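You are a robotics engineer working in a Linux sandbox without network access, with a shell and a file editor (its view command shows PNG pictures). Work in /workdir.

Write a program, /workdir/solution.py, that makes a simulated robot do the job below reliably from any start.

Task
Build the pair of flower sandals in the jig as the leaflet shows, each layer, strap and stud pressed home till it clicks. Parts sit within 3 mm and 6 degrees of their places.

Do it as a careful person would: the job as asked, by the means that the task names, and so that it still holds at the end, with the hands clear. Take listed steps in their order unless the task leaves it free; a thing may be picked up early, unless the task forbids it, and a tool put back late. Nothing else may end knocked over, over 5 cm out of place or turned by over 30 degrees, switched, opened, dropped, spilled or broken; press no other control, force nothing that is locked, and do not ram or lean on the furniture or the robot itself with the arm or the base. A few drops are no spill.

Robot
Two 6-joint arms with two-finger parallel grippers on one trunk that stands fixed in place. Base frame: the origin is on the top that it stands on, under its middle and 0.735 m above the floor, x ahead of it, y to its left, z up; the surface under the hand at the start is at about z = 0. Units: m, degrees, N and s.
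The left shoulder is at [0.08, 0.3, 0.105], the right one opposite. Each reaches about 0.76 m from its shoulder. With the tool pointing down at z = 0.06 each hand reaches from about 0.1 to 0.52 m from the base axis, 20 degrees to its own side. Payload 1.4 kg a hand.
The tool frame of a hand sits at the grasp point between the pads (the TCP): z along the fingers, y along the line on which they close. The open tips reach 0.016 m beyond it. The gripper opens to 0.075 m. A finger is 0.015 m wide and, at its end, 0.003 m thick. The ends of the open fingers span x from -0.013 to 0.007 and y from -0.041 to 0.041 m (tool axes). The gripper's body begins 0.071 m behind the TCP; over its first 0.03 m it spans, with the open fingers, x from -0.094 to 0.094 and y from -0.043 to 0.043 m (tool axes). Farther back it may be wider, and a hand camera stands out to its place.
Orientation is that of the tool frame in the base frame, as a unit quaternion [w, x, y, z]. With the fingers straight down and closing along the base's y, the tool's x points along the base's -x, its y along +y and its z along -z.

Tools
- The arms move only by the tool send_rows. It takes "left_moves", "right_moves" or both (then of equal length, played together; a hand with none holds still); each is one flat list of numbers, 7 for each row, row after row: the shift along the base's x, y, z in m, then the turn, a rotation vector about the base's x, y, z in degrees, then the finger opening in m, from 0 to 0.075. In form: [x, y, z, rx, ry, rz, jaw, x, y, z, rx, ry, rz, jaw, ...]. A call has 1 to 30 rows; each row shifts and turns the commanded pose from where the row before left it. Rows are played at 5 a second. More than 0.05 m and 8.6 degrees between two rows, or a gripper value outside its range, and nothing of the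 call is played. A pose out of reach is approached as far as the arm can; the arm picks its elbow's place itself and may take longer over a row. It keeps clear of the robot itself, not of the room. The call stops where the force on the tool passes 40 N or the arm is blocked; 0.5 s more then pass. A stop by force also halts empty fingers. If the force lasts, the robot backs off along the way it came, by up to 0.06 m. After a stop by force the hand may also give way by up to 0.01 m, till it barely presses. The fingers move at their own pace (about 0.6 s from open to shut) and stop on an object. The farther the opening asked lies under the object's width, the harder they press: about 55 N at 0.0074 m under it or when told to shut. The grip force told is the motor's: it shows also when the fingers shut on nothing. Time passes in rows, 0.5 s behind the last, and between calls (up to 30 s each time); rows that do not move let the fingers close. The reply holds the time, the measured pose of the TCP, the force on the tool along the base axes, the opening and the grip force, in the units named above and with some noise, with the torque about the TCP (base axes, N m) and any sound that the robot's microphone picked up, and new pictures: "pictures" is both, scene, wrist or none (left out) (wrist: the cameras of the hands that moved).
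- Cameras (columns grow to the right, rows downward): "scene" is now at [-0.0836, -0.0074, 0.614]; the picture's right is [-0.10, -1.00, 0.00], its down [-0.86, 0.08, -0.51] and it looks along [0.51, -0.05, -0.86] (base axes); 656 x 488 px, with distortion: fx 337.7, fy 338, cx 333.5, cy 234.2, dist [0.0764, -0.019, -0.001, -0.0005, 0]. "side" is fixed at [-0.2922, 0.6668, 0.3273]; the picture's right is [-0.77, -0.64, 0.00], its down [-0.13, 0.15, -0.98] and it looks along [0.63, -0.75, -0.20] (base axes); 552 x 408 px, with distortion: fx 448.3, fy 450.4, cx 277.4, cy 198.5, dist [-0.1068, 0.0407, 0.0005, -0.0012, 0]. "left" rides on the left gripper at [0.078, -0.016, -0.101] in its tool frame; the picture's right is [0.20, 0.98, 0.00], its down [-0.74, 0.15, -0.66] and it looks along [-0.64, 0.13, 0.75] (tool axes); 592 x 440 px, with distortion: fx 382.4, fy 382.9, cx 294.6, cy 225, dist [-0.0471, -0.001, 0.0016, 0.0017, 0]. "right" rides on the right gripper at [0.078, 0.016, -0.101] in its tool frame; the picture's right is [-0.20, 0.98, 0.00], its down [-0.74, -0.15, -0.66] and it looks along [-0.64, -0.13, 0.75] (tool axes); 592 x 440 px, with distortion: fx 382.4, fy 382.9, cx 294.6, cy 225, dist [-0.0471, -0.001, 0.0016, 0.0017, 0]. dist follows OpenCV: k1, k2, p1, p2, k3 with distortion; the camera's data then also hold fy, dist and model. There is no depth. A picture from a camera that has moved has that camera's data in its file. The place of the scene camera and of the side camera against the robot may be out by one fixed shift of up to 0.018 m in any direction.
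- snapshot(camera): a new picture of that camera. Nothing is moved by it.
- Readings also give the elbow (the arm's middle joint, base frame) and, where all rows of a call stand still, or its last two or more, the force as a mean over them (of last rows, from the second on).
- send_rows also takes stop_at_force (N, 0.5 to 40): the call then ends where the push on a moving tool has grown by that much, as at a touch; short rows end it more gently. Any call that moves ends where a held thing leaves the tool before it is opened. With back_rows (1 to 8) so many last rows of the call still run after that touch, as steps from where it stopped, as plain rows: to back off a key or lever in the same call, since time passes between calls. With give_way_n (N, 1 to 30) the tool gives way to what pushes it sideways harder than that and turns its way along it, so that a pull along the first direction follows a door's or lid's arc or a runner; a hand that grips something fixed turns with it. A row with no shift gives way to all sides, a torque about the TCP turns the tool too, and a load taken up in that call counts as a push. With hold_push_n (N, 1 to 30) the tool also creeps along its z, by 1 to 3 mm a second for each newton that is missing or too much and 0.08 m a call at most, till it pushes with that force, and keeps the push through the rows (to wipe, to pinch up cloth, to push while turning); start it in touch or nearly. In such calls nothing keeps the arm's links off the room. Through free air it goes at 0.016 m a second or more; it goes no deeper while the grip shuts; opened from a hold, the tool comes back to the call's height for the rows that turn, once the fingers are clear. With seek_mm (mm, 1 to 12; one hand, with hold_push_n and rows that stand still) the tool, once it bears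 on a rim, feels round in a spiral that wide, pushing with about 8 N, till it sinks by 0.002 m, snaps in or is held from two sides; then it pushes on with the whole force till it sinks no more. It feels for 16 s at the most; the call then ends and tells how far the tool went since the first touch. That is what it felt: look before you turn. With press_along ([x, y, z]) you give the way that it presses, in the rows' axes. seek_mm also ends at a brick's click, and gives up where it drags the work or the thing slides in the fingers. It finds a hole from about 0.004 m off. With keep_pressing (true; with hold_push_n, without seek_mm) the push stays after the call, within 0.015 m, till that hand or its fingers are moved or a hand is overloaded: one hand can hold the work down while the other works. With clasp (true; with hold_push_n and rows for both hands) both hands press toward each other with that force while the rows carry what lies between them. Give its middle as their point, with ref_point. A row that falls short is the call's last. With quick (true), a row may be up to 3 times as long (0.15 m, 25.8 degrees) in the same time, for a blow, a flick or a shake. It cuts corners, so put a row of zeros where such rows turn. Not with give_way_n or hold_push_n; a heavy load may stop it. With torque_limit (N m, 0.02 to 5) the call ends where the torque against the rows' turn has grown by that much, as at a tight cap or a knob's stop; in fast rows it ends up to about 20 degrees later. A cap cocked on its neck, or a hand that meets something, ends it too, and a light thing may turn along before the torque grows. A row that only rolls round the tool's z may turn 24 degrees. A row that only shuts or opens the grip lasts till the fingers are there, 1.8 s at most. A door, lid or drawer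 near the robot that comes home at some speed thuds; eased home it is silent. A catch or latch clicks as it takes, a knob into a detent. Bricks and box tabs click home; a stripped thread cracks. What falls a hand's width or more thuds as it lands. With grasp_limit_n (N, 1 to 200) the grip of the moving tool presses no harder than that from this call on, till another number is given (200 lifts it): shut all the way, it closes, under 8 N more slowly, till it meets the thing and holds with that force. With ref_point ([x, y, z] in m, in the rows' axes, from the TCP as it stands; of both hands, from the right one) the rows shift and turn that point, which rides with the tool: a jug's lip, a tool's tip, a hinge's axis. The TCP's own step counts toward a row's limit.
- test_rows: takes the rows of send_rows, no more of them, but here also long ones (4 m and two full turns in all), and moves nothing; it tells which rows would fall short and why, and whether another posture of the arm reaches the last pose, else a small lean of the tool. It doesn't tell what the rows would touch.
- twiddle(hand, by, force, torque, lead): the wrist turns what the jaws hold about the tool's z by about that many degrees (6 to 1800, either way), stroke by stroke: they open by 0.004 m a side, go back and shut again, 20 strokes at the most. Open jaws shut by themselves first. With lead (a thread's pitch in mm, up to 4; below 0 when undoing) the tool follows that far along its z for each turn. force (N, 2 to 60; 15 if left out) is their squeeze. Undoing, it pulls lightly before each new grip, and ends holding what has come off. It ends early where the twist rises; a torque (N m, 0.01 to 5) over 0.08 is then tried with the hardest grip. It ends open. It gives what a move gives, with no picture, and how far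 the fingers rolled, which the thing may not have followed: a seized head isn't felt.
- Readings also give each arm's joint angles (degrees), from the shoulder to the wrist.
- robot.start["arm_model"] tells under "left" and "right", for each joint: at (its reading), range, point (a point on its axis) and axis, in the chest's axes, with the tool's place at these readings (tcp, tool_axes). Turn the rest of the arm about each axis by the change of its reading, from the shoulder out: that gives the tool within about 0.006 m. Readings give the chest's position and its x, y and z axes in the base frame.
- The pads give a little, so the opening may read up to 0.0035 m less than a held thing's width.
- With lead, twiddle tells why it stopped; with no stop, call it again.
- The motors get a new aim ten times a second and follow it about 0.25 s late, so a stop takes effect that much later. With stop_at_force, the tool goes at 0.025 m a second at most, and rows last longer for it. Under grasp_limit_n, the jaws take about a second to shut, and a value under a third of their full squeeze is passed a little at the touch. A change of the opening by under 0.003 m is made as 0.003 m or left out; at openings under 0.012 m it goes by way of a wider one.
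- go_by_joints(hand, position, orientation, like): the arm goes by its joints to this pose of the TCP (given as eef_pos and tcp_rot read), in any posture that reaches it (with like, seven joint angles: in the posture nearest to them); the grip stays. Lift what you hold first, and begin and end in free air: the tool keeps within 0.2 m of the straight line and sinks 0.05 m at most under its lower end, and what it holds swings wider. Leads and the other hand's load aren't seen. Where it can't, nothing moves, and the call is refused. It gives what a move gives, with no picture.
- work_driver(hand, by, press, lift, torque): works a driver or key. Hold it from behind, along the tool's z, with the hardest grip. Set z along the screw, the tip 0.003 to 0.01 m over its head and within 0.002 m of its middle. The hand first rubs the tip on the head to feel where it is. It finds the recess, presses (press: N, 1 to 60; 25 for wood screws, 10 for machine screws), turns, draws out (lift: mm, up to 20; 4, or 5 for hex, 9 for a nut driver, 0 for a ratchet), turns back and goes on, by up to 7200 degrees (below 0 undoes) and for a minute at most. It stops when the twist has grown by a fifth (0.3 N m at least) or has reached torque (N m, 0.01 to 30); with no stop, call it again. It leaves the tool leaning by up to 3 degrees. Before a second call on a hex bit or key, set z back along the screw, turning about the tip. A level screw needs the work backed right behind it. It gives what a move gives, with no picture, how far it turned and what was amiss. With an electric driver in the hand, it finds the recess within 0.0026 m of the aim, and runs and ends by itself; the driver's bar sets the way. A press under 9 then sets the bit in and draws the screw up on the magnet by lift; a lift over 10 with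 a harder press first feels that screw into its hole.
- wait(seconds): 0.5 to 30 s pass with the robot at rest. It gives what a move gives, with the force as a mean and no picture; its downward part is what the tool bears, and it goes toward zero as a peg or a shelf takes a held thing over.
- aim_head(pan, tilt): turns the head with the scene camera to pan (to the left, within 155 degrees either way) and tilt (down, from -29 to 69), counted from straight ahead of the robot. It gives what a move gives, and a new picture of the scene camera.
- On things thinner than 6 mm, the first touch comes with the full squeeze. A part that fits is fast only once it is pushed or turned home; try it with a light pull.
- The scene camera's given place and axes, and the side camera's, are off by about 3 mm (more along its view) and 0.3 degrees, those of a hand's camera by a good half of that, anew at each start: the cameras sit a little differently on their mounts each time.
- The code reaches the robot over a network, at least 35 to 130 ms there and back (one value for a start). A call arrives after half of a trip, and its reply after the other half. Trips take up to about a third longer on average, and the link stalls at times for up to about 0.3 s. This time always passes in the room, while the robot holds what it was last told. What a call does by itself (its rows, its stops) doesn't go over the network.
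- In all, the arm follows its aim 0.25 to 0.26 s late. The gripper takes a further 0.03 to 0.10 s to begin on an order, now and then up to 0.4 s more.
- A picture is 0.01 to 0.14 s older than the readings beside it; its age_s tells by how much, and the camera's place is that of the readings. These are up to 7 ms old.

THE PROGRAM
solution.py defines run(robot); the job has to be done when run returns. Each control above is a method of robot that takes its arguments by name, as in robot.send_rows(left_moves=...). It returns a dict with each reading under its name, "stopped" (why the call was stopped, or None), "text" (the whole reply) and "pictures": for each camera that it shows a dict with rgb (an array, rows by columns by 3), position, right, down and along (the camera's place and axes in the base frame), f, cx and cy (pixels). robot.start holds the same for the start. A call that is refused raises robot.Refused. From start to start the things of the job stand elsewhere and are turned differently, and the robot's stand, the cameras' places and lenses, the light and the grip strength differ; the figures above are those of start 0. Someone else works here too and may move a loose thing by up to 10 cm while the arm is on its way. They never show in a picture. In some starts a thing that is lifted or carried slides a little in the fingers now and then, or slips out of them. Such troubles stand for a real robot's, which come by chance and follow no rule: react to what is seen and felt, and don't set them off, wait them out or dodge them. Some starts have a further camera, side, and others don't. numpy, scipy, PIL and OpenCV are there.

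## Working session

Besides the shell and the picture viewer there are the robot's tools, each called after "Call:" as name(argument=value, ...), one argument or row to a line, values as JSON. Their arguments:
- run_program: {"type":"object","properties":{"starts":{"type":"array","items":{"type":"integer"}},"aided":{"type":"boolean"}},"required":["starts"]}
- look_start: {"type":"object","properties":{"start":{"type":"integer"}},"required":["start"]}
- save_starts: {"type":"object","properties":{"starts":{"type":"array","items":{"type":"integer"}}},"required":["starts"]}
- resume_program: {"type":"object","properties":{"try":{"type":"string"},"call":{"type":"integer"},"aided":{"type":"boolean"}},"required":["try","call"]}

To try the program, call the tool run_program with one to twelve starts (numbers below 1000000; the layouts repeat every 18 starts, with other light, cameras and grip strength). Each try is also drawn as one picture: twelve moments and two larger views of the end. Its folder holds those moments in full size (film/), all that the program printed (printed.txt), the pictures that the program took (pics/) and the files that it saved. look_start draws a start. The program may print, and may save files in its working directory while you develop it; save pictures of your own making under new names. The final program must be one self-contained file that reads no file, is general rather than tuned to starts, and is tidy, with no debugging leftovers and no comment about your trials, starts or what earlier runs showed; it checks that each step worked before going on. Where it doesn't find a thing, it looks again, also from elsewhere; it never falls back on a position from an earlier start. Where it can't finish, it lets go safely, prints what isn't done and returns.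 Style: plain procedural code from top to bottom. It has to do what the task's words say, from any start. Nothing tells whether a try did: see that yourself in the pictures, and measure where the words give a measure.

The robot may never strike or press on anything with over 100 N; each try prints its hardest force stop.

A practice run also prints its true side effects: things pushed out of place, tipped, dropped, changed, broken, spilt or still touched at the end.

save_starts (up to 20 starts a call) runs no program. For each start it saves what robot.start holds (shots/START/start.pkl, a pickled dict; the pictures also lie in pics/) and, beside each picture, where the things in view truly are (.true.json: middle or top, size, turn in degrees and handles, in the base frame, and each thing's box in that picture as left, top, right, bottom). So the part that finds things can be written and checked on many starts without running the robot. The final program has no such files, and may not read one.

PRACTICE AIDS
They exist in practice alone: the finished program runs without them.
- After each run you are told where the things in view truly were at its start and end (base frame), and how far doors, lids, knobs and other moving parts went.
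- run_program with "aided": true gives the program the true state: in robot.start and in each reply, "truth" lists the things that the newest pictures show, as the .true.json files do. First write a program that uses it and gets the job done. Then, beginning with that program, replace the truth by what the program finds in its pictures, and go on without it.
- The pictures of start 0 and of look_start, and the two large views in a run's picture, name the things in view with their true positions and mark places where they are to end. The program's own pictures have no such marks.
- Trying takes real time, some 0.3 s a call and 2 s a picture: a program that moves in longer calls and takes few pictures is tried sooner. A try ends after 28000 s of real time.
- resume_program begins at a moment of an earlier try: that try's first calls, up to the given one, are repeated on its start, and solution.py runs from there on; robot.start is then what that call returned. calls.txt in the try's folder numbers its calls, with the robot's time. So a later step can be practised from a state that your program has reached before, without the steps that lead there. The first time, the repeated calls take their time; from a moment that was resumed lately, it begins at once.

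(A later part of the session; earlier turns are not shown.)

```bash
cd /workdir/dev && cat src/b_see.py src/c_move.py
```

```text
# ---------------------------------------------------------------- fitting shapes to pictures

def camera_pose(picture):
    pose = shift(*np.multiply(picture['position'], 1000))
    u, _, v = np.linalg.svd(np.c_[picture['right'], picture['down'], picture['along']])
    pose[:3, :3] = u @ v
    return pose


def as_view(picture, pose):
    """The picture without distortion. 'free' holds each pixel's distance from where nothing can be seen."""
    f, cx, cy = picture['f'], picture['cx'], picture['cy']
    lens = np.array([[f, 0, cx], [0, picture.get('fy', f), cy], [0, 0, 1]])
    ideal = np.array([[f, 0, cx], [0, f, cy], [0, 0, 1]])
    height, width = picture['rgb'].shape[:2]
    u, v = cv2.initUndistortRectifyMap(lens, np.array(picture.get('dist', [0] * 5), float), None, ideal,
                                       (width, height), cv2.CV_32FC1)
    rgb = cv2.remap(picture['rgb'].astype(np.float32), u, v, cv2.INTER_CUBIC, borderMode=cv2.BORDER_REPLICATE)
    inside = (u > 0) & (u < width - 1) & (v > 0) & (v < height - 1)
    return dict(rgb=cv2.GaussianBlur(unstitched(rgb.clip(0, 255)), (0, 0), 0.6), f=f, centre=np.array([cx, cy]),
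                pose=pose, free=free_map(inside), fields={})


def unstitched(rgb):
    """The picture without the straps' light stitches, which would be taken for their edges."""
    disc = cv2.getStructuringElement(cv2.MORPH_ELLIPSE, (9, 9))
    red = cv2.morphologyEx((rgb[..., 0] + 6 > 2.2 * (rgb[..., 1] + 6)).astype(np.uint8), cv2.MORPH_CLOSE, disc)
    return np.where(red[..., None], cv2.morphologyEx(rgb, cv2.MORPH_OPEN, disc), rgb)


def free_map(mask):
    distances = cv2.distanceTransform(np.pad(mask[1:-1, 1:-1], 1).astype(np.uint8), cv2.DIST_L2, 3)
    return np.ceil(distances).clip(0, 255).astype(np.uint8)


def project(view, points):
    """Pixels of points that are given in the camera's frame."""
    return view['f'] * points[..., :2] / np.maximum(points[..., 2:], 1) + view['centre']


def pixels(view, points):
    return project(view, carry(inv(view['pose']), points))


def sample(image, uv):
    column = np.clip(uv[..., 0] + 0.5, 0, image.shape[1] - 1).astype(int)
    return image[np.clip(uv[..., 1] + 0.5, 0, image.shape[0] - 1).astype(int), column]


def hand_view(hand, picture):
    """A view from a hand's camera, with the gripper masked out."""
    mount = S['mount'][hand]
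    view = as_view(picture, tool(hand) @ mount)
    mask = (view['free'] > 0).astype(np.uint8)
    mask[365:] = 0
    for side in SIDES.values():
        rings = [np.c_[loop, np.full(4, z)] for loop, z in finger_rings(side, gape(hand))]
        for pair in zip(rings, rings[1:]):
            corners = np.round(project(view, carry(inv(mount), np.vstack(pair)))).astype(np.int32)
            cv2.fillConvexPoly(mask, cv2.convexHull(corners), 0)
    return dict(view, free=free_map(mask), hand=hand, q=joints(hand))


def tone(view):
    """Log brightness and, weighted up as shadows hardly change it, log colour."""
    mix = np.array([np.ones(3) / 6, np.array([1, -1, 0]) * 1.41, np.array([1, 1, -2]) * 0.82], np.float32)
    return np.log(view['rgb'] + 12) @ mix.T


def edge_field(image, floor):
    """Edges as vectors at twice their normal's angle, of length near 1 where they are clear."""
    gx, gy = cv2.Sobel(image, -1, 1, 0) / 8, cv2.Sobel(image, -1, 0, 1) / 8
    xx, yy, xy = (gx * gx).sum(2), (gy * gy).sum(2), (gx * gy).sum(2)
    return np.dstack([xx - yy, 2 * xy]) / (xx + yy + floor ** 2)[..., None]


def field(view, blur):
    """The view's edges, blurred. They take much memory, so they are kept for the last few views only."""
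    fields = view['fields']
    if not fields:
        fields[0] = edge_field(tone(view), 0.02) * (view['free'] > 3)[..., None]
        KEPT_FIELDS.append(fields)
        if len(KEPT_FIELDS) > 6:
            KEPT_FIELDS.pop(0).clear()
    if blur not in fields:
        fields[blur] = cv2.GaussianBlur(fields[0], (0, 0), blur)
    return fields[blur]


def doubled(normals):
    x, y = normals[..., 0], normals[..., 1]
    return np.stack([x * x - y * y, 2 * x * y], -1)


def hidden(points, eye, things):
    """Which points some thing hides from the eye."""
    out = np.zeros(len(points), bool)
    for thing in things:
        body = shape(thing['kind'], thing['side'])['solid']
        if body is None:
            continue
        local = inv(thing['pose'] @ body['frame'])
        start = carry(local, points)
        ray = carry(local, eye[None]) - start + 1e-9
        a, b = (body['low'] - start) / ray, (body['high'] - start) / ray
        enter = np.maximum(np.minimum(a, b).max(1), 0.5 / norm(ray, axis=1))
        leave = np.minimum(np.maximum(a, b).min(1), 1)
        k = np.flatnonzero((leave > enter) & ~out)
        steps = enter[k, None] + (leave - enter)[k, None] * np.linspace(0, 1, 24)
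        cells = 4 * (start[k, None, :2] + ray[k, None, :2] * steps[..., None] - body['low'][:2])
        out[k] = sample(body['mask'], cells).any(1)
    return out


def visible_edges(view, things, others, margin):
    """Points of the things' outlines, creases and printed lines in the view.

    Gives them with their normals in the picture (outward on outlines), and which are outline or print.
    """
    eye, found = view['pose'][:3, 3], []
    for thing in things:
        edges = shape(thing['kind'], thing['side'])['edges']
        facing = np.einsum('nk,njk->nj', carry(inv(thing['pose']), eye[None]) - edges[:, 0], edges[:, 2:]) > 0
        outline, printed = facing[:, 0] != facing[:, 1], ~edges[:, 2].any(1)
        crease = facing.all(1) & ((edges[:, 2] * edges[:, 3]).sum(1) < 0.6) & (thing['kind'] != 'finger')
        keep = outline | crease | printed
        edges = edges[keep] @ thing['pose'][:3, :3].T
        found.append(np.c_[edges[:, 0] + thing['pose'][:3, 3], edges[:, 1], edges[:, 2] + edges[:, 3],
                           outline[keep], printed[keep]])
    found = np.vstack(found)
    if margin is not None:
        found = found[sample(view['free'], pixels(view, found[:, :3])) > margin]
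    found = found[~hidden(found[:, :3], eye, [*things, *others])]
    points = found[:, :3]
    uv = pixels(view, points)
    normals = unit(pixels(view, points + 0.1 * found[:, 3:6]) - uv)[:, ::-1] * (1, -1)
    normals[((pixels(view, points + 0.1 * found[:, 6:9]) - uv) * normals).sum(1) < 0] *= -1
    return points, normals, found[:, 9] > 0, found[:, 10] > 0


def find_edges(view, uv, normals, printed, reach):
    """How far along its normal the picture's edge (or dark line) lies from each point, and its strength."""
    steps = np.arange(-reach - 1, reach + 1.01, 0.5)
    across = normals[:, ::-1] * (-1, 1)
    profile = 0
    for aside in (-1.2, 0, 1.2):
        grid = ((uv + aside * across)[:, None] + normals[:, None] * steps[:, None]).astype(np.float32)
        profile = profile + cv2.remap(view['rgb'], grid, None, cv2.INTER_LINEAR, borderMode=cv2.BORDER_REPLICATE) / 3
    steps, before, after = steps[2:-2], profile[:, :-4], profile[:, 4:]
    ratio = np.log(after + 12) - np.log(before + 12)
    strength = np.hypot(0.5 * ratio.mean(2), 2 * norm(ratio - ratio.mean(2, keepdims=True), axis=2))
    slope = norm(after - before, axis=2)
    grey = np.pad(profile[printed].mean(2), ((0, 0), (3, 3)), 'edge')
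    left, middle, right = grey[:, :-10], grey[:, 5:-5], grey[:, 10:]
    slope[printed] = (left + right) / 2 - middle
    strength[printed] = np.maximum(np.minimum(left, right) - middle, 0) / (middle + 12)
    strength[:, [0, -1]] = 0
    strength[:, 1:-1] *= (slope[:, 1:-1] >= slope[:, :-2]) & (slope[:, 1:-1] > slope[:, 2:])
    i = np.arange(len(uv))
    j = np.clip((np.sqrt(strength) * np.exp(-0.5 * (steps / (0.8 * reach)) ** 2)).argmax(1), 1, len(steps) - 2)
    a, b, c = slope[i, j - 1], slope[i, j], slope[i, j + 1]
    return steps[j] + 0.5 * np.clip(0.5 * (a - c) / np.minimum(a - 2 * b + c, -1e-6), -1, 1), strength[i, j]


def moved(things, motion):
    return [dict(thing, pose=motion @ thing['pose']) for thing in things]


def rough_fit(views, things, pivot, covariance, others=(), count=400, finest=1):
    """A random search for the twist about the pivot that lays the things' edges on the pictures' edges."""
    root, rng = np.linalg.cholesky(covariance + 1e-8 * np.eye(6)), np.random.default_rng(0)
    sets, reach = [], 0
    for view in views:
        points, normals, _, _ = visible_edges(view, things, others, None)
        near = np.flatnonzero(np.abs(pixels(view, points) - view['centre']).max(1) < 340)
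        near = near[::1 + len(near) * len(views) // 260]
        if len(near):
            camera, points = inv(view['pose']) @ pivot, carry(inv(pivot), points[near])
            sets.append((view, camera, points, doubled(normals[near])))
            sway = project(view, carry(camera @ twist(root.T), points)) - project(view, carry(camera, points))
            reach = max(reach, np.sqrt(np.median((sway ** 2).sum((0, 2))) / 2))
    best, score, scale = np.zeros((1, 6)), 0, 1.1
    for blur in [b for b in (9, 9, 5, 5, 3, 3, 2, 1) if finest <= b < 0.6 * reach or b == finest] if sets else ():
        tried = np.vstack([best, best[rng.integers(len(best), size=count)] + scale * rng.normal(size=(count, 6))])
        motions = twist(tried @ root.T)
        scores = sum((sample(field(view, blur), project(view, carry(camera @ motions, points))) * wanted).sum((1, 2))
                     for view, camera, points, wanted in sets) / sum(len(s[2]) for s in sets)
        scores *= np.exp(-0.01 * (tried ** 2).sum(1))
        best, score = tried[np.argsort(-scores)[:count // 25]], scores.max()
        scale = min(0.6 * scale, 0.8 * blur / reach)
    return root @ best[0], score


def fit(views, things, pivot, covariance, others=(), count=400):
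    """Fit the things, as one body, to the views; the covariance is that of their twist about the pivot.

    Gives the twist, the motion that it means, what the pictures alone tell of it (an information
    matrix), the share of the edges that were found, and the number of edge points in sight.
    """
    x = rough_fit(views, things, pivot, covariance, others, count)[0]
    prior = inv(covariance + 1e-8 * np.eye(6))
    quality, told, seen = 0, np.zeros((6, 6)), 0
    for reach in (3, 2.5, 2, 1.5, 1.5):
        placed, rows = moved(things, pivot @ twist(x) @ inv(pivot)), []
        for view in views:
            points, normals, outline, printed = visible_edges(view, placed, others, 4)
            if len(points):
                uv = pixels(view, points)
                pull = np.stack([((pixels(view, points + 0.01 * axis) - uv) * normals).sum(1) / 0.01
                                 for axis in pivot[:3, :3].T], 1)
                lever = np.radians(np.cross(carry(inv(pivot), points) - x[:3], pull))
                clear = (sample(field(view, 0.7), uv) * doubled(normals)).sum(1)
                rows.append(np.c_[pull, lever, outline, np.c_[find_edges(view, uv, normals, printed, reach)], clear])
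        seen = sum(map(len, rows))
        if seen < 12:
            return dict(twist=0 * x, motion=np.eye(4), told=0 * told, quality=0, seen=seen)
        rows = np.vstack(rows)
        slopes, (miss, strength, clear) = rows[:, :7], rows[:, 7:].T
        weight = np.clip(strength / 0.15, 0, 1) * (strength > 0.04) / (1 + (miss / (0.3 * reach)) ** 2) ** 2
        weight *= min(1, 80 / (weight.sum() + 1e-9)) / 0.45 ** 2
        normal, pulled = slopes.T @ (slopes * weight[:, None]), slopes.T @ (weight * miss)
        # Blur makes all outlines look a little wider or narrower: that is solved for too, and dropped.
        coupling = normal[:6, 6] / (normal[6, 6] + 1 / 0.3 ** 2)
        told = normal[:6, :6] - np.outer(coupling, normal[6, :6])
        x = x + np.linalg.solve(told + prior, pulled[:6] - coupling * pulled[6] - prior @ x)
        quality = np.mean((np.abs(miss) < 1) & (strength > 0.04) & (clear > 0.1))
    return dict(twist=x, motion=pivot @ twist(x) @ inv(pivot), told=told, quality=quality, seen=seen)


# ---------------------------------------------------------------- calibration

def nominal_mount(hand):
    side = SIDES[hand]
    return camera_pose(dict(position=(0.078, -0.016 * side, -0.101), right=(0.2028 * side, 0.9792, 0),
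                            down=(-0.7387, 0.153 * side, -0.6565), along=(-0.6428, 0.1331 * side, 0.7544)))


def find_mount(hand, pictures):
    """The camera's true place on the gripper, from how the open fingers look."""
    mount = nominal_mount(hand)
    views = [as_view(picture, mount) for picture in pictures]
    for view in views:
        view['free'][320:] = 0
    fingers = [dict(kind='finger', side=side, pose=np.eye(4)) for side in SIDES.values()]
    found = fit(views, fingers, mount, spread((1.8, 1.8, 1.8, 0.1, 0.1, 0.1)), count=1000)
    return inv(found['motion']) @ mount


def error_slopes(hand, q):
    """How the tool's pose, in its own frame, changes with each of the arm's errors."""
    varied = tool_at(hand, q, S['errors'][hand] + 0.01 * np.eye(len(ERROR_MEAN)))
    return untwist(inv(tool_at(hand, q)) @ varied).T / 0.01


def doubt(hand, q):
    """The covariance of the tool's true pose about its reckoned one, in its own frame."""
    slopes = error_slopes(hand, q)
    return slopes @ S['error covariance'][hand] @ slopes.T + spread(PLAY)


def learn(view, found, pivot, covariance, looseness):
    """Refine an arm's errors by a fit of things whose own pose is uncertain by the looseness."""
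    hand, q = view['hand'], view['q']
    reckoned = view['pose'] @ inv(S['mount'][hand])
    to_pivot = adjoint(inv(pivot) @ reckoned)
    fade = inv(np.eye(6) + found['told'] @ (looseness + to_pivot @ spread(PLAY) @ to_pivot.T))
    pull = (found['told'] + inv(covariance + 1e-8 * np.eye(6))) @ found['twist']
    S['lessons'][hand].append((q, reckoned, pivot, fade @ found['told'], fade @ pull))
    for _ in range(2):
        normal = inv(spread(ERROR_SPREAD))
        pulled = normal @ (ERROR_MEAN - S['errors'][hand])
        for q, reckoned, pivot, told, pull in S['lessons'][hand]:
            true = tool_at(hand, q)
            seeming = untwist(inv(pivot) @ reckoned @ inv(true) @ pivot)
            slopes = -adjoint(inv(pivot) @ true) @ error_slopes(hand, q)
            normal = normal + slopes.T @ told @ slopes
            pulled = pulled + slopes.T @ (pull - told @ seeming)
        S['errors'][hand] = S['errors'][hand] + np.linalg.solve(normal, pulled)
    S['error covariance'][hand] = inv(normal)


def landmarks():
    return [S['jig']] + [part for part in S['parts'] if part['home']]


def anchor(view, others=(), teach=True, count=400):
    """Correct a hand view's pose by the jig and what is built on it, but for the others. Tells whether that worked."""
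    hand, pivot = view['hand'], view['pose']
    covariance = 2 * reframed(doubt(hand, view['q']), inv(S['mount'][hand]))
    marks = [mark for mark in landmarks() if all(mark is not thing for thing in others)]
    found = fit([view], marks, pivot, covariance, others, count)
    if found['quality'] < 0.4 or found['seen'] < 60:
        return False
    if teach:
        learn(view, found, pivot, covariance, np.zeros((6, 6)))
    view['pose'] = inv(found['motion']) @ view['pose']
    return True


# ---------------------------------------------------------------- keeping clear

CHART_CORNER, CHART_CELL, CHART_SHAPE = np.array([-450, -600]), 2.5, (560, 440)


def bench_heights():
    """The heights of everything that stays where it is."""
    y, x = np.indices(CHART_SHAPE) * CHART_CELL + CHART_CORNER[::-1, None, None]
    heights = np.zeros(CHART_SHAPE, np.float32)

    def lift(where, height):
        heights[:] = np.maximum(heights, where * height)

    for x0, x1, y0, y1, height in FURNITURE:
        lift((x > x0) & (x < x1) & (y > y0) & (y < y1), height)
    for x0, y0, y1 in LEAFLETS:
        lift((x > x0) & (y > y0) & (y < y1), np.minimum(2 * (x - x0) + 4, 290))
    x, y = x - S['base'][0, 3], y - S['base'][1, 3]
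    lift(np.hypot(x, y) < 58, 30)
    lift((x < 30) & (np.abs(y) < 30), 900)
    lift((x < 105) & (np.abs(np.abs(y) - FOOT[1]) < 105), 6)
    lift(np.hypot(x - FOOT[0], np.abs(y) - FOOT[1]) < 55, 140)
    return heights


def chart(without=None):
    """Heights grown sideways by what fingertips, the gripper and the arm have to keep clear."""
    heights = S['bench'].copy() if S['surveyed'] else np.maximum(S['bench'], 45)
    clouds = [skin(thing) for thing in known() if thing is not without] + S['stands']
    for points in clouds:
        column, row = ((points[:, :2] - CHART_CORNER) / CHART_CELL + 0.5).astype(int).T
        np.maximum.at(heights, (row.clip(0, CHART_SHAPE[0] - 1), column.clip(0, CHART_SHAPE[1] - 1)), points[:, 2])
    tips, tight, wide = (cv2.dilate(heights, cv2.getStructuringElement(cv2.MORPH_ELLIPSE, (n, n))) for n in (3, 7, 13))
    return dict(tips=tips, tight=tight, wide=wide, arm=cv2.dilate(heights, np.ones((41, 41))))


def known():
    return [S['jig']] + [part for part in S['parts'] if not part['lost']]


def height_at(heights, points):
    return sample(heights, (points[..., :2] - CHART_CORNER) / CHART_CELL)


def above(heights, points):
    return (points[..., 2] - height_at(heights, points)).min(-1)


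@lru_cache(None)
def gripper_shape(hand, opening):
    """Points on the fingertips, and on the rest of the gripper with its camera."""
    rings = np.array([np.c_[loop, np.full(6, z)] for side in SIDES.values()
                      for loop, z in finger_rings(side, opening, (2, 1, 2, 1))]).reshape(2, -1, 6, 3)
    tips = np.concatenate([rings[:, 3:], (rings[:, 2:3] + rings[:, 3:4]) / 2], 1).reshape(-1, 3)
    body = [(x, y, -65) for x, count in ((12, 3), (-25, 3), (-55, 5), (-74, 5), (-90, 7), (-105, 9))
            for y in np.linspace(-1, 1, count) * (opening / 2 + 28)]
    body += [(x, y, -95) for x in (10, -45, -98) for y in (-45, 0, 45)]
    camera = (80, -16 * SIDES[hand], -104) + 20 * unit(np.array(
        [(0, 0, 1), (1, 0, 1), (1, 0, 0), (0, 1, 0), (0, -1, 0), (1, 1, 1), (1, -1, 1), (1, 0, -1)]))
    return tips, np.vstack([body, camera, rings[:, 1:3].reshape(-1, 3)[::2]])


def gripper_points(hand, openings):
    share = np.asarray(openings)[..., None, None] / 75
    return [shut + share * (wide - shut) for shut, wide in zip(gripper_shape(hand, 0), gripper_shape(hand, 75))]


def arm_points(hand, q):
    """Points along the column and the upper arm, and along the forearm and the wrist."""
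    shoulder, elbow, wrist, palm, _ = (foot(hand) @ link for link in links(q))
    upper = carry(shoulder, np.array([(0, 0, z) for z in (0, 60, 130, 200, UPPER)]))
    column = shoulder[..., None, :3, 3] - (0, 0, 55)
    fore = carry(elbow, np.array([(0, 0, 0), (-60, 0, 50), (-60, 0, 115), (-60, 0, 180), (-60, 0, 245)]))
    return np.concatenate([column, upper], -2), np.concatenate([fore, carry(palm, np.array([(0, 0, 0), (0, 0, 45)]))], -2)


def apart(points, others):
    squares = (points ** 2).sum(-1)[..., None] + (others ** 2).sum(-1)[..., None, :]
    return np.sqrt(np.maximum(squares - 2 * points @ np.swapaxes(others, -1, -2), 0).min((-1, -2)))


def room(hand, q, opening, maps, load=None, close=False):
    """The least clearance of the arm, its gripper and what that carries, while the other arm is parked."""
    pose = tool_at(hand, q)
    tips, body = gripper_points(hand, opening)
    tips, body = carry(pose, tips if load is None else np.vstack([tips, load])), carry(pose, body)
    upper, fore = arm_points(hand, q)
    idle = np.vstack([*arm_points(other(hand), PARKED),
                      carry(tool_at(other(hand), PARKED), np.array([(-44, 0, -90), (60, 0, -100), (-10, 0, -15)]))])
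    return np.min([above(maps['tips' if close else 'wide'], tips), above(maps['tight' if close else 'wide'], body) - 2,
                   above(maps['arm'], fore) - 45,
                   2.5 * (apart(body, upper) - 62), apart(body, idle) - 85, apart(fore, idle) - 120], 0)


# ---------------------------------------------------------------- moving

STILL = np.zeros((1, 6))


def command(hand, rows, strict=True, **options):
    """Play rows of shifts and turns. Notes clicks, and raises Trouble at a drop or an unwanted stop."""
    rows = np.c_[rows[:, :3] / 1000, rows[:, 3:], np.full(len(rows), S['opening'][hand] / 1000)]
    for first in range(0, len(rows), 30):
        reply = S['robot'].send_rows(**{hand + '_moves': rows[first:first + 30].ravel().tolist()}, **options)
        S['now'].update(reply)
        S['clicked'] |= any(sound in str(reply.get('heard')) for sound in ('snap', 'click'))
        held = S['held']
        if held and ('left the tool' in reply['text'] or gape(held['hand']) < 0.45 * held['gripped']):
            held['part'].update(lost=True, fallen=True, pose=tool(held['hand']) @ held['pose'])
            S['held'] = None
            raise Trouble(f"the {held['part']['name']} slipped out of the fingers")
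        if strict and (reply['stopped'] or 'out of reach' in reply['text']):
            raise Trouble(f"the {hand} arm did not get there: {reply['stopped'] or 'out of reach'}")
    return reply


def set_fingers(hand, opening, **options):
    if opening != S['opening'][hand]:
        S['opening'][hand] = opening
        command(hand, STILL.repeat(3, 0), strict=False, **options)


def look(hand):
    return hand_view(hand, command(hand, STILL, strict=False, pictures='wrist')['pictures'][hand])


def go(hand, pose, tolerance=2., tries=3, strict=True):
    """Go straight to a pose. The soft joints fall short, so what is missing is sent again."""
    for _ in range(tries):
        way = offset(links(joints(hand))[-1], links(joints_for(hand, pose)[0])[-1])
        count = int(max(norm(way[:3]) / 14, norm(way[3:]) / 5)) + 1
        command(hand, np.vstack([np.tile(way / count, (count, 1)), STILL]), strict)
        if norm(offset(tool(hand), pose) * (1, 1, 1, 0.8, 0.8, 0.8)) < tolerance:
            break


def resample(corners, count):
    """Joint angles evenly along paths that are given by their corners."""
    lengths = np.r_[0, np.cumsum(np.abs(np.diff(corners, axis=0) * (2, 2, 1.5, 1, 1, 0.7)).max(1) + 1e-6)]
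    return np.stack([np.interp(np.linspace(0, lengths[-1], count), lengths, c) for c in corners.T], 1), lengths[-1]


def route(hand, goal):
    """A way in joint space with room to spare: raised at the shoulder, and round about if need be."""
    start, held = joints(hand), S['held']
    load = None if not held else carry(held['pose'], shape(held['part']['kind'], held['part']['side'])['skin'][::23])
    opening, maps = gape(hand), chart(held and held['part'])
    raise_by = np.eye(6)[1] * -np.array([0, 5, 10, 17, 26])[:, None]
    ways = [[start, start + a, goal + b, goal] for a in raise_by for b in raise_by]
    for _ in range(10):
        paths, lengths = zip(*(resample(np.array(way), 70) for way in ways))
        gaps = room(hand, np.array(paths), opening, maps, load)
        from_end = np.array(lengths)[:, None] * np.minimum(np.linspace(0, 1, 70), np.linspace(1, 0, 70))
        wanted = np.minimum(22, np.where(np.arange(70) < 35, gaps[0, 0], gaps[0, -1]) - 3 + 0.8 * from_end)
        short = np.maximum(wanted - gaps, 0).max(1)
        best = np.argmin(short + 0.01 * np.array(lengths))
        if short[best] < 6:
            return np.array(ways[best])
        vias = S['rng'].uniform((-25, -35, 50, 0, -50, -60), (25, 20, 130, 80, 50, 60), (60, 6))
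        vias[:, 0] += S['rng'].uniform(min(start[0], goal[0], 30), max(start[0], goal[0], -30), 60)
        ways = [[start, start + a, via, goal + b, goal] for via in vias for a, b in [S['rng'].choice(raise_by[1:], 2)]]
    raise Trouble(f'the {hand} arm has no free way')


def travel(hand, goal):
    """Take an arm to joint angles, after parking the other one."""
    if S['working'] == other(hand):
        travel(other(hand), PARKED)
    S['working'] = hand
    poses = links(resample(route(hand, goal), 300)[0])[-1]
    moves = np.maximum(norm(np.diff(poses[:, :3, 3], axis=0), axis=1) / 36,
                       norm(untwist(poses[1:] @ inv(poses[:-1]))[:, 3:], axis=1) / 6.5)
    done = np.r_[0, np.cumsum(moves)]
    stops = poses[np.searchsorted(done, np.linspace(0, done[-1], int(done[-1]) + 2)).clip(0, 299)]
    command(hand, np.vstack([offset(a, b) for a, b in zip(stops, stops[1:])] + [STILL]))


def backed(pose, gap):
    """Tool poses drawn back by the gap, halfway between straight up and along the fingers."""
    away = gap * unit((0, 0, 1) - pose[..., :3, 2])
    return shift(away[..., 0], away[..., 1], away[..., 2]) @ pose
```

```bash
cd /workdir/dev && cat src/d_find.py
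```

```text
# ---------------------------------------------------------------- finding things

# Tests on log(red / green) and log(blue / green), both counted from the table's.
COLOURS = {
    'tread': lambda r, b: (r > 0.1) & (r < 0.5) & (b < 0.17),
    'midsole': lambda r, b: (r > -0.05) & (r < 0.5) & (b > 0.12),
    'footbed': lambda r, b: (np.abs(r) < 0.1) & (np.abs(b) < 0.25),
    'cushion': lambda r, b: (r < -0.3) & (b > 0.3),
    'toe strap': lambda r, b: r > 0.42,
    'instep strap': lambda r, b: r > 0.42,
    'flower': lambda r, b: (r < 0) & (r > -0.3) & (b > 0.12),
    'stud': lambda r, b: (b < -0.33) & (r < 0.45),
}
BLOB_AREAS = {'cushion': (250, 900), 'toe strap': (350, 2600), 'instep strap': (350, 2600),
              'flower': (200, 1100), 'stud': (40, 330)}
GROUND_STEP = 2.5


def ground_grid(step, z=0.):
    x, y = np.meshgrid(np.arange(TABLE[0], TABLE[1], step), np.arange(TABLE[2], TABLE[3], step))
    return np.dstack([x, y, np.full(x.shape, z)])


def tint(view):
    """The picture's colours as differences from the table's."""
    if 'tint' not in view:
        logs = np.log(view['rgb'] + 10)
        colours = logs[..., ::2] - logs[..., 1:2]
        table = ground_grid(10).reshape(-1, 3)
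        uv = pixels(view, table[height_at(S['bench'], table) == 0])
        uv = uv[sample(view['free'], uv) > 2]
        usual = np.median(sample(colours, uv) if len(uv) > 50 else colours.reshape(-1, 2), 0)
        view['tint'] = (colours - usual).astype(np.float16)
    return view['tint']


def colour_share(views, thing, others=()):
    """How much of the thing, as far as it is in sight, has the colour of its kind."""
    points, votes = skin(thing)[::3], []
    for view in views:
        uv = pixels(view, points)
        seen = (sample(view['free'], uv) > 2) & ~hidden(points, view['pose'][:3, 3], others)
        votes.append(COLOURS[thing['kind']](*sample(tint(view), uv[seen]).T))
    votes = np.concatenate(votes)
    return votes.mean() if len(votes) else 0


def ground_edges(views, z, farthest):
    """The views' edges, laid on the level plane at height z and averaged."""
    grid = ground_grid(GROUND_STEP, z)
    total, weights = np.zeros(grid.shape[:2] + (2,), np.float32), np.full(grid.shape[:2], 1e-3, np.float32)
    for view in views:
        uv, distance = pixels(view, grid).astype(np.float32), norm(grid - view['pose'][:3, 3], axis=2)
        smooth = cv2.GaussianBlur(tone(view), (0, 0), 0.35 * GROUND_STEP * view['f'] / view['pose'][2, 3])
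        weight = (sample(view['free'], uv) > 7) * (distance < farthest) * (view['pose'][2, 3] / distance) ** 3
        total += edge_field(cv2.remap(smooth, uv, None, cv2.INTER_LINEAR), 0.02) * weight[..., None]
        weights += weight
    return cv2.GaussianBlur(total / weights[..., None], (0, 0), 0.8)


def match_outline(edges, loop, yaws, count):
    """The best places of an outline among the edges on a plane, as (score, pose)."""
    half = int(norm(loop, axis=1).max() / GROUND_STEP) + 2
    best, best_yaw = np.zeros(edges.shape[:2], np.float32), np.zeros(edges.shape[:2])
    for yaw in yaws:
        turned = loop @ turn('z', yaw)[:2, :2].T
        kernel = np.zeros((2 * half + 1, 2 * half + 1, 2), np.float32)
        column, row = np.round(turned / GROUND_STEP + half).astype(int).T
        np.add.at(kernel, (row, column), doubled(loop_normals(turned)) / len(loop))
        score = sum(cv2.filter2D(edges[..., i], -1, kernel[..., i], borderType=cv2.BORDER_CONSTANT) for i in (0, 1))
        best_yaw[score > best] = yaw
        best = np.maximum(best, score)
    found = []
    for _ in range(count):
        row, column = np.unravel_index(best.argmax(), best.shape)
        place = shift(TABLE[0] + GROUND_STEP * column, TABLE[2] + GROUND_STEP * row)
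        found.append((best[row, column], place @ turn('z', best_yaw[row, column])))
        cv2.circle(best, (int(column), int(row)), 12, 0, -1)
    return found


def find_jig():
    """Find the jig with the head camera, and set the robot's base in the jig's frame."""
    picture, (pan, tilt) = S['robot'].snapshot(camera='scene')['pictures']['scene'], S['now']['head pan, tilt']
    plate = rectangle((0, 0), *JIG_SIZE[:2], [70, 70])
    for other_pan, other_tilt in ((pan + 20, tilt), (pan - 20, tilt), (0, 45), (-40, 50), (30, 50), (pan, tilt)):
        view = as_view(picture, S['base'] @ camera_pose(picture))
        score, pose = match_outline(ground_edges([view], JIG_SIZE[2], 1200), plate, (0, -2, 2), 1)[0]
        if score > 0.54:
            S['base'] = inv(origin(pose)) @ S['base']
            return
        picture = S['robot'].aim_head(pan=other_pan, tilt=other_tilt)['pictures']['scene']
    raise Trouble('the jig is not in sight')


def viewpoints(hand, targets, count, nearest, farthest):
    """Joint angles, drawn at random, from which the hand's camera looks down on one of the targets."""
    rng, mount = S['rng'], S['mount'][hand]
    target = targets[rng.integers(len(targets), size=count)]
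    x, y, _ = (target - foot(hand)[:3, 3]).T
    pose = (turn('z', np.degrees(np.arctan2(y, x))) @ turn('y', rng.uniform(-50, 15, count))
            @ turn('x', rng.uniform(-40, 40, count)) @ turn('z', rng.uniform(-115, 115, count)) @ DOWN)
    ray = pose[:, :3, :3] @ mount[:3, :3] @ unit(np.array([0, -0.22, 1]))
    pose[:, :3, 3] = target - ray * rng.uniform(nearest, farthest, (count, 1)) - pose[:, :3, :3] @ mount[:3, 3]
    q, margin = joints_for(hand, pose)
    q = q[(margin > 8) & (ray[:, 2] < -0.6)]
    return q[room(hand, q, 75, chart()) > 30] if len(q) else q


def in_sight(hand, q, points, border):
    """Which points the hand's camera would see well from each of the joint angles."""
    cameras, blank = tool_at(hand, q) @ S['mount'][hand], S['blank'][hand]
    rays = points - cameras[:, None, :3, 3]
    distance = norm(rays, axis=2)
    free = sample(blank['free'], project(blank, carry(inv(cameras), points))) > border
    return free & (distance < 400) & (rays[..., 2] < -0.6 * distance)


def visit(hand, q):
    """A list with the view from these joint angles; it is empty if the arm does not get there."""
    try:
        travel(hand, q)
        set_fingers(hand, 75)
        return [look(hand)]
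    except Trouble as trouble:
        print(trouble)
        return []


def calibrate(hand):
    """Look at the jig in the postures that the arm's errors leave most in doubt. Gives the views."""
    marks, views = shape('jig', 1)['edges'][::9, 0], []
    for _ in range(12):
        q = viewpoints(hand, marks * (0.3, 0.3, 1), 1500, 190, 330)
        if not len(q):
            break
        share = in_sight(hand, q, marks, 10).mean(1)
        q = q[np.argsort(-share)[:max(3, (share > 0.62).sum()) if views else 3][:60]]
        views += [view for view in visit(hand, max(q, key=lambda one: np.linalg.slogdet(doubt(hand, one))[1]))
                  if anchor(view, count=800 if views else 4000)]
        if len(views) == 6:
            break
    return views


def survey(targets):
    """Views from the hands that between them cover the target points."""
    q = {hand: viewpoints(hand, targets, 2500, 210, 330) for hand in S['hands']}
    sight = {hand: in_sight(hand, q[hand], targets, 28) for hand in q if len(q[hand])}
    unseen, chosen, views = np.ones(len(targets), bool), {hand: [] for hand in SIDES}, []
    while sight:
        gain, hand, i = max(((s @ (1 * unseen)).max(), hand, (s @ (1 * unseen)).argmax()) for hand, s in sight.items())
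        if gain < 3:
            break
        unseen &= ~sight[hand][i]
        chosen[hand].append(q[hand][i])
    for hand in sorted(SIDES, key=lambda one: one != S['working']):
        while chosen[hand]:
            nearest = np.argmin([np.abs(one - joints(hand)).max() for one in chosen[hand]])
            views += visit(hand, chosen[hand].pop(nearest))
    return views


def resting(kind, side):
    """The ways in which a part rests on a level top. A strap is taken to lie with its toe edge up."""
    if kind not in STRAPS:
        return [np.eye(4)]
    _, _, width, half = STRAPS[kind]
    skew = np.degrees(np.arctan(0.83 * STAGGER / half * side))
    return [shift(z=width / 2 + 0.7) @ turn('y', -90.8) @ turn('z', -skew), shift(z=TAB)]


def best_views(views, thing, count):
    """The views that show most of a thing, and largest."""
    points = skin(thing)[::9]
    worth = [(sample(view['free'], pixels(view, points)) > 6).mean() ** 2
             * view['pose'][2, 3] / norm(view['pose'][:3, 3] - thing['pose'][:3, 3]) ** 2 for view in views]
    return [views[i] for i in np.argsort(worth)[::-1][:count]]


def rated(views, thing, sway, yaw):
    """A guess fitted to the views, with a rating of how well edges and colour bear it out."""
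    others, pivot = known(), origin(thing['pose'])
    found = fit(views, [thing], pivot, spread((sway, sway, 1.5, 0.4, 0.4, yaw)), others)
    seeming = dict(thing, pose=found['motion'] @ thing['pose'])
    rating = found['quality'] * min(1, found['seen'] / 30) * min(1, colour_share(views, seeming, others) / 0.5)
    return dict(thing, pose=slid(thing['pose'], seeming['pose']), rating=rating)


def sole_guesses(views, kind, side):
    guesses = []
    for z in (STAND, 0) if kind == 'footbed' else (0,):
        edges = ground_edges(views, z + KINDS[kind]['top'], 480)
        for _, pose in match_outline(edges, sole_outline(side), range(0, 360, 5), 7):
            thing = dict(kind=kind, side=side, pose=shift(z=z) @ pose)
            near = best_views(views, thing, 2)
            if colour_share(near, thing, known()) > 0.3:
                guesses.append(rated(near, thing, 2.5, 3))
    return guesses


def patches(view, kind):
    """A mask of what has a kind's colour and is no known thing."""
    mask = (COLOURS[kind](*np.moveaxis(tint(view), 2, 0)) & (view['free'] > 2)).astype(np.uint8)
    for thing in known():
        if thing['kind'] == kind or (thing['kind'] in STRAPS and kind in STRAPS):
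            radius = int(3 * view['f'] / norm(view['pose'][:3, 3] - thing['pose'][:3, 3])) + 1
            for u, v in pixels(view, skin(thing)[::2]).clip(-999, 999).astype(int).tolist():
                cv2.circle(mask, (u, v), radius, 0, -1)
    return cv2.morphologyEx(cv2.morphologyEx(mask, cv2.MORPH_OPEN, np.ones((3, 3))), cv2.MORPH_CLOSE, np.ones((5, 5)))


def blobs(views, kind):
    """Patches of a kind's colour and size, as (view, the point that it shows, the height of the ground there)."""
    found, heights = [], chart()['tips']
    for view in views:
        _, labels, stats, centres = cv2.connectedComponentsWithStats(patches(view, kind))
        for label in np.flatnonzero(stats[:, 4] > 40)[1:]:
            ray = view['pose'][:3, :3] @ unit(np.r_[(centres[label] - view['centre']) / view['f'], 1])
            way = view['pose'][:3, 3] + ray * np.arange(60., 480)[:, None]
            middle = 11 if kind in STRAPS else 0.55 * KINDS[kind]['top']
            hits = np.flatnonzero(way[:, 2] < height_at(heights, way) + middle)
            if len(hits) and height_at(S['bench'], way[hits[0]]) < 10:
                distance, low, high = 60 + hits[0], *BLOB_AREAS[kind]
                cut = view['free'][labels == label].min() < 4
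                if low < stats[label, 4] * (distance / view['f']) ** 2 < high:
                    found.append((distance / -ray[2] + 500 * cut, view, way[hits[0]], height_at(heights, way[hits[0]])))
    kept = []
    for _, view, point, ground in sorted(found, key=lambda one: one[0]):
        if sum(norm(point - before) < 18 for _, before, _ in kept) < 2:
            kept.append((view, point, ground))
    return kept


def middle_of(thing):
    return shift(*skin(thing).mean(0))


def best_placed(views, things, covariance):
    """Guesses, each moved to where it roughly fits the first view, from the best to the worst in all views."""
    scored = []
    for thing in things:
        pivot = middle_of(thing)
        found = [rough_fit([view], [thing], pivot, covariance, count=150, finest=2) for view in views]
        scored.append((-sum(score for _, score in found), moved([thing], pivot @ twist(found[0][0]) @ inv(pivot))[0]))
    return [thing for _, thing in sorted(scored, key=lambda one: one[0])]


def small_guesses(views, kind, side):
    guesses = []
    for view, point, ground in blobs(views, kind):
        eye, things = view['pose'][:3, 3], []
        for rest in resting(kind, side):
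            for yaw in range(0, 360 // KINDS[kind]['turns'], 15):
                thing = dict(kind=kind, side=side, pose=turn('z', yaw) @ rest)
                middle = skin(thing).mean(0)
                x, y, _ = eye + (point - eye) * (ground + middle[2] - eye[2]) / (point[2] - eye[2]) - middle
                things.append(dict(thing, pose=shift(x, y, ground) @ thing['pose']))
        if len(things) > 3:
            things = best_placed([view], things, spread((6, 6, 0.1, 0.1, 0.1, 5)))
        for guess in (rated([view], thing, 3, 5) for thing in things[:3]):
            if guess['rating'] > 0.42:
                again = [rated([one], guess, 2.5, 3)['rating'] for one in best_views(views, guess, 3) if one is not view]
                guesses.append(dict(guess, rating=0.7 * guess['rating'] + 0.3 * max(again + [0.5 * guess['rating']])))
    return guesses


def found_at(part, pose, level):
    if part['kind'] in STRAPS and part['pose'] is not None:
        # Its ends look alike: take the way round that it has had to turn less for.
        pose = min((pose, pose @ turn('z', 180)), key=lambda one: norm(offset(part['pose'], one)[3:]))
    part.update(pose=pose, lost=False, level=level)


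def identify(views, kinds):
    """Find the parts that are lost in the views. Of guesses at one place, the best rated holds."""
    missing = {}
    for part in S['parts']:
        if part['lost'] and part['kind'] in kinds:
            handed = part['kind'] in SOLES or part['kind'] in STRAPS
            missing.setdefault((part['kind'], part['side'] if handed else 1), []).append(part)
    guesses = [guess for kind, side in missing
               for guess in (sole_guesses if kind in SOLES else small_guesses)(views, kind, side)]
    for guess in sorted(guesses, key=lambda one: -one['rating']):
        sole, parts = guess['kind'] in SOLES, missing[guess['kind'], guess['side']]
        free = all(norm(skin(guess).mean(0) - skin(thing).mean(0)) > 45 if sole
                   else apart(skin(guess)[::2], skin(thing)[::2]) > 2.5
                   for thing in known()[1:] if (thing['kind'] in SOLES) == sole)
        if parts and free and guess['rating'] > 0.42:
            found_at(parts.pop(0 if guess['pose'][1, 3] > 0 else -1), guess['pose'], True)
            if guess['kind'] == 'footbed' and abs(guess['pose'][2, 3] - STAND) < 1:
                S['stands'].append(carry(guess['pose'], np.mgrid[-57:58:3, -24:25:3, 0:1].reshape(3, -1).T))


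def learn_from_soles(views):
    """Soles that lie level tell a camera's height and lean, which calibrates the arms far from the jig."""
    for view in views:
        for part in S['parts']:
            if part['kind'] in SOLES and not part['lost']:
                refresh(view)
                sighting(view, part, 3, teach=True)
    for view in views:
        refresh(view)


def refresh(view):
    view['pose'] = tool_at(view['hand'], view['q']) @ S['mount'][view['hand']]


def sighting(view, part, sway, teach=False):
    """Fit a loose part to a hand's view; its place is in doubt by the sway."""
    pivot, lean = origin(part['pose']), 0.2 if part['level'] else 3
    looseness = spread((sway, sway, lean, lean, lean, 1.2 * sway))
    reckoned = view['pose'] @ inv(S['mount'][view['hand']])
    covariance = looseness + reframed(doubt(view['hand'], view['q']), inv(pivot) @ reckoned)
    found = fit([view], [part], pivot, covariance, [thing for thing in known() if thing is not part])
    if teach and found['quality'] > 0.6 and found['seen'] > 110:
        learn(view, found, pivot, covariance, looseness)
    return found


def table_points(centre=None, radius=0):
    points = ground_grid(22).reshape(-1, 3)
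    keep = (height_at(S['bench'], points) < 10) & (points[:, 0] > S['base'][0, 3] + 20)
    return points[keep if centre is None else keep & (norm(points[:, :2] - centre[:2], axis=1) < radius)]


def views_round(point, distance, others=()):
    """Three views of a point, from sides as different as can be."""
    q = {hand: viewpoints(hand, point[None], 2500, distance - 30, distance + 40) for hand in S['hands']}
    hand, views = max(q, key=lambda one: len(q[one]) * (1 + (one == S['working']))), []
    if len(q[hand]):
        eyes, heights = (tool_at(hand, q[hand]) @ S['mount'][hand])[:, :3, 3], chart()['tips']
        rays = unit(eyes - point)
        likeness = 2.0 * (above(heights, np.linspace(point + 25 * rays, eyes, 30, axis=1)) < 0) + (rays[:, 2] < 0.7)
        for _ in range(3):
            best = np.argmin(likeness)
            likeness = np.maximum(likeness, rays @ rays[best])
            views += visit(hand, q[hand][best])
    for view in views:
        anchor(view, others, teach=False)
    return views


def fallen_guesses(part, views, point):
    """Poses near a point that a part may have: at rest on something level, and any way up."""
    kind, side = part['kind'], part['side']
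    if kind in SOLES:
        poses = [shift(z=z) @ pose for z in (0, STAND, 22, 34) for _, pose in match_outline(
            ground_edges(views, z + KINDS[kind]['top'], 480), sole_outline(side), range(0, 360, 5), 6)]
        return [[pose for pose in poses if norm(pose[:2, 3] - point[:2]) < 90]] * 2
    cloud = point + np.mgrid[-24:25:2, -24:25:2, -24:25:2].reshape(3, -1).T
    votes = sum(sample(patches(view, kind), pixels(view, cloud)) for view in views) * (cloud[:, 2] > 0)
    middle, own = shift(*cloud[votes == votes.max()].mean(0)), shift(*-shape(kind, side)['skin'].mean(0))
    level = [turn('z', yaw) @ rest for rest in resting(kind, side) for yaw in range(0, 360 // KINDS[kind]['turns'], 15)]
    if kind in ROUND:
        tumbled = [turn('z', yaw) @ turn('y', tilt) for yaw in range(0, 360, 20) for tilt in range(20, 181, 20)]
    else:
        tumbled = twist(np.c_[np.zeros((4000, 3)), Rotation.random(4000, 0).as_rotvec(degrees=True)])
        tumbled = tumbled[:500] if kind in STRAPS else tumbled[tumbled[:, 2, 2] > 0.5][:150]
    return middle @ np.array(level) @ own, middle @ np.array(tumbled) @ own


def all_round_fit(views, thing, lean):
    """A guess fitted to views from several sides, each of which may be a little out of place, with a rating."""
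    views, others = [dict(view) for view in views], known()
    for sway in (4, 1.5):
        found = fit(views, [thing], middle_of(thing), spread((sway, sway, sway, lean, lean, 2 * sway)), others, 1000)
        thing = moved([thing], found['motion'])[0]
        each = [fit([view], [thing], middle_of(thing), spread((1, 1, 1, 0.1, 0.1, 0.1)), others) for view in views]
        for view, one in zip(views, each):
            view['pose'] = inv(one['motion']) @ view['pose']
    quality = sum(one['quality'] * one['seen'] for one in each) / (sum(one['seen'] for one in each) + 5)
    return dict(thing, rating=quality * min(1, colour_share(views, thing, others) / 0.5), level=lean < 1)


def make_out(part, point):
    """Find how a part lies near a point, whichever way it has fallen."""
    views, guesses = views_round(point, 280 if part['kind'] in SOLES else 190), []
    if len(views) < 2:
        return
    for poses, lean in zip(fallen_guesses(part, views, point), (0.3, 8)):
        things = best_placed(views, [dict(part, pose=pose) for pose in poses], spread((3, 3, 2, lean, lean, 7)))
        guesses += [all_round_fit(views, thing, lean) for thing in things[:5]]
    best = max(guesses, key=lambda one: one['rating'] + 0.06 * one['level'], default=None)
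    if best and best['rating'] > 0.5:
        on_table = skin(best)[:, 2].min() < 4
        found_at(part, grounded(part, best['pose']) if on_table else best['pose'], best['level'] or part['kind'] in ROUND)


def search(part):
    """Look for a lost part round where it last was, and then all over the table."""
    sole = part['kind'] in SOLES
    for radius in (70, 170, None, None)[np.clip(part['misses'] - 1, 0, 2):]:
        if part['lost'] and sole and part['fallen']:
            make_out(part, part['pose'][:3, 3] * (1, 1, 0.2))
        if part['lost'] and (radius is None or part['pose'] is not None):
            points = table_points(part['pose'][:3, 3] if radius else None, radius)
            views = survey(points) if len(points) else []
            if views and (sole or not part['fallen']):
                identify(views, KINDS)
            leads = [] if sole or not part['lost'] else [point for _, point, _ in blobs(views, part['kind'])]
            for point in leads[:4]:
                if part['lost']:
                    make_out(part, point)
    if part['lost']:
        raise Trouble(f"the {part['name']} is nowhere to be seen")
```

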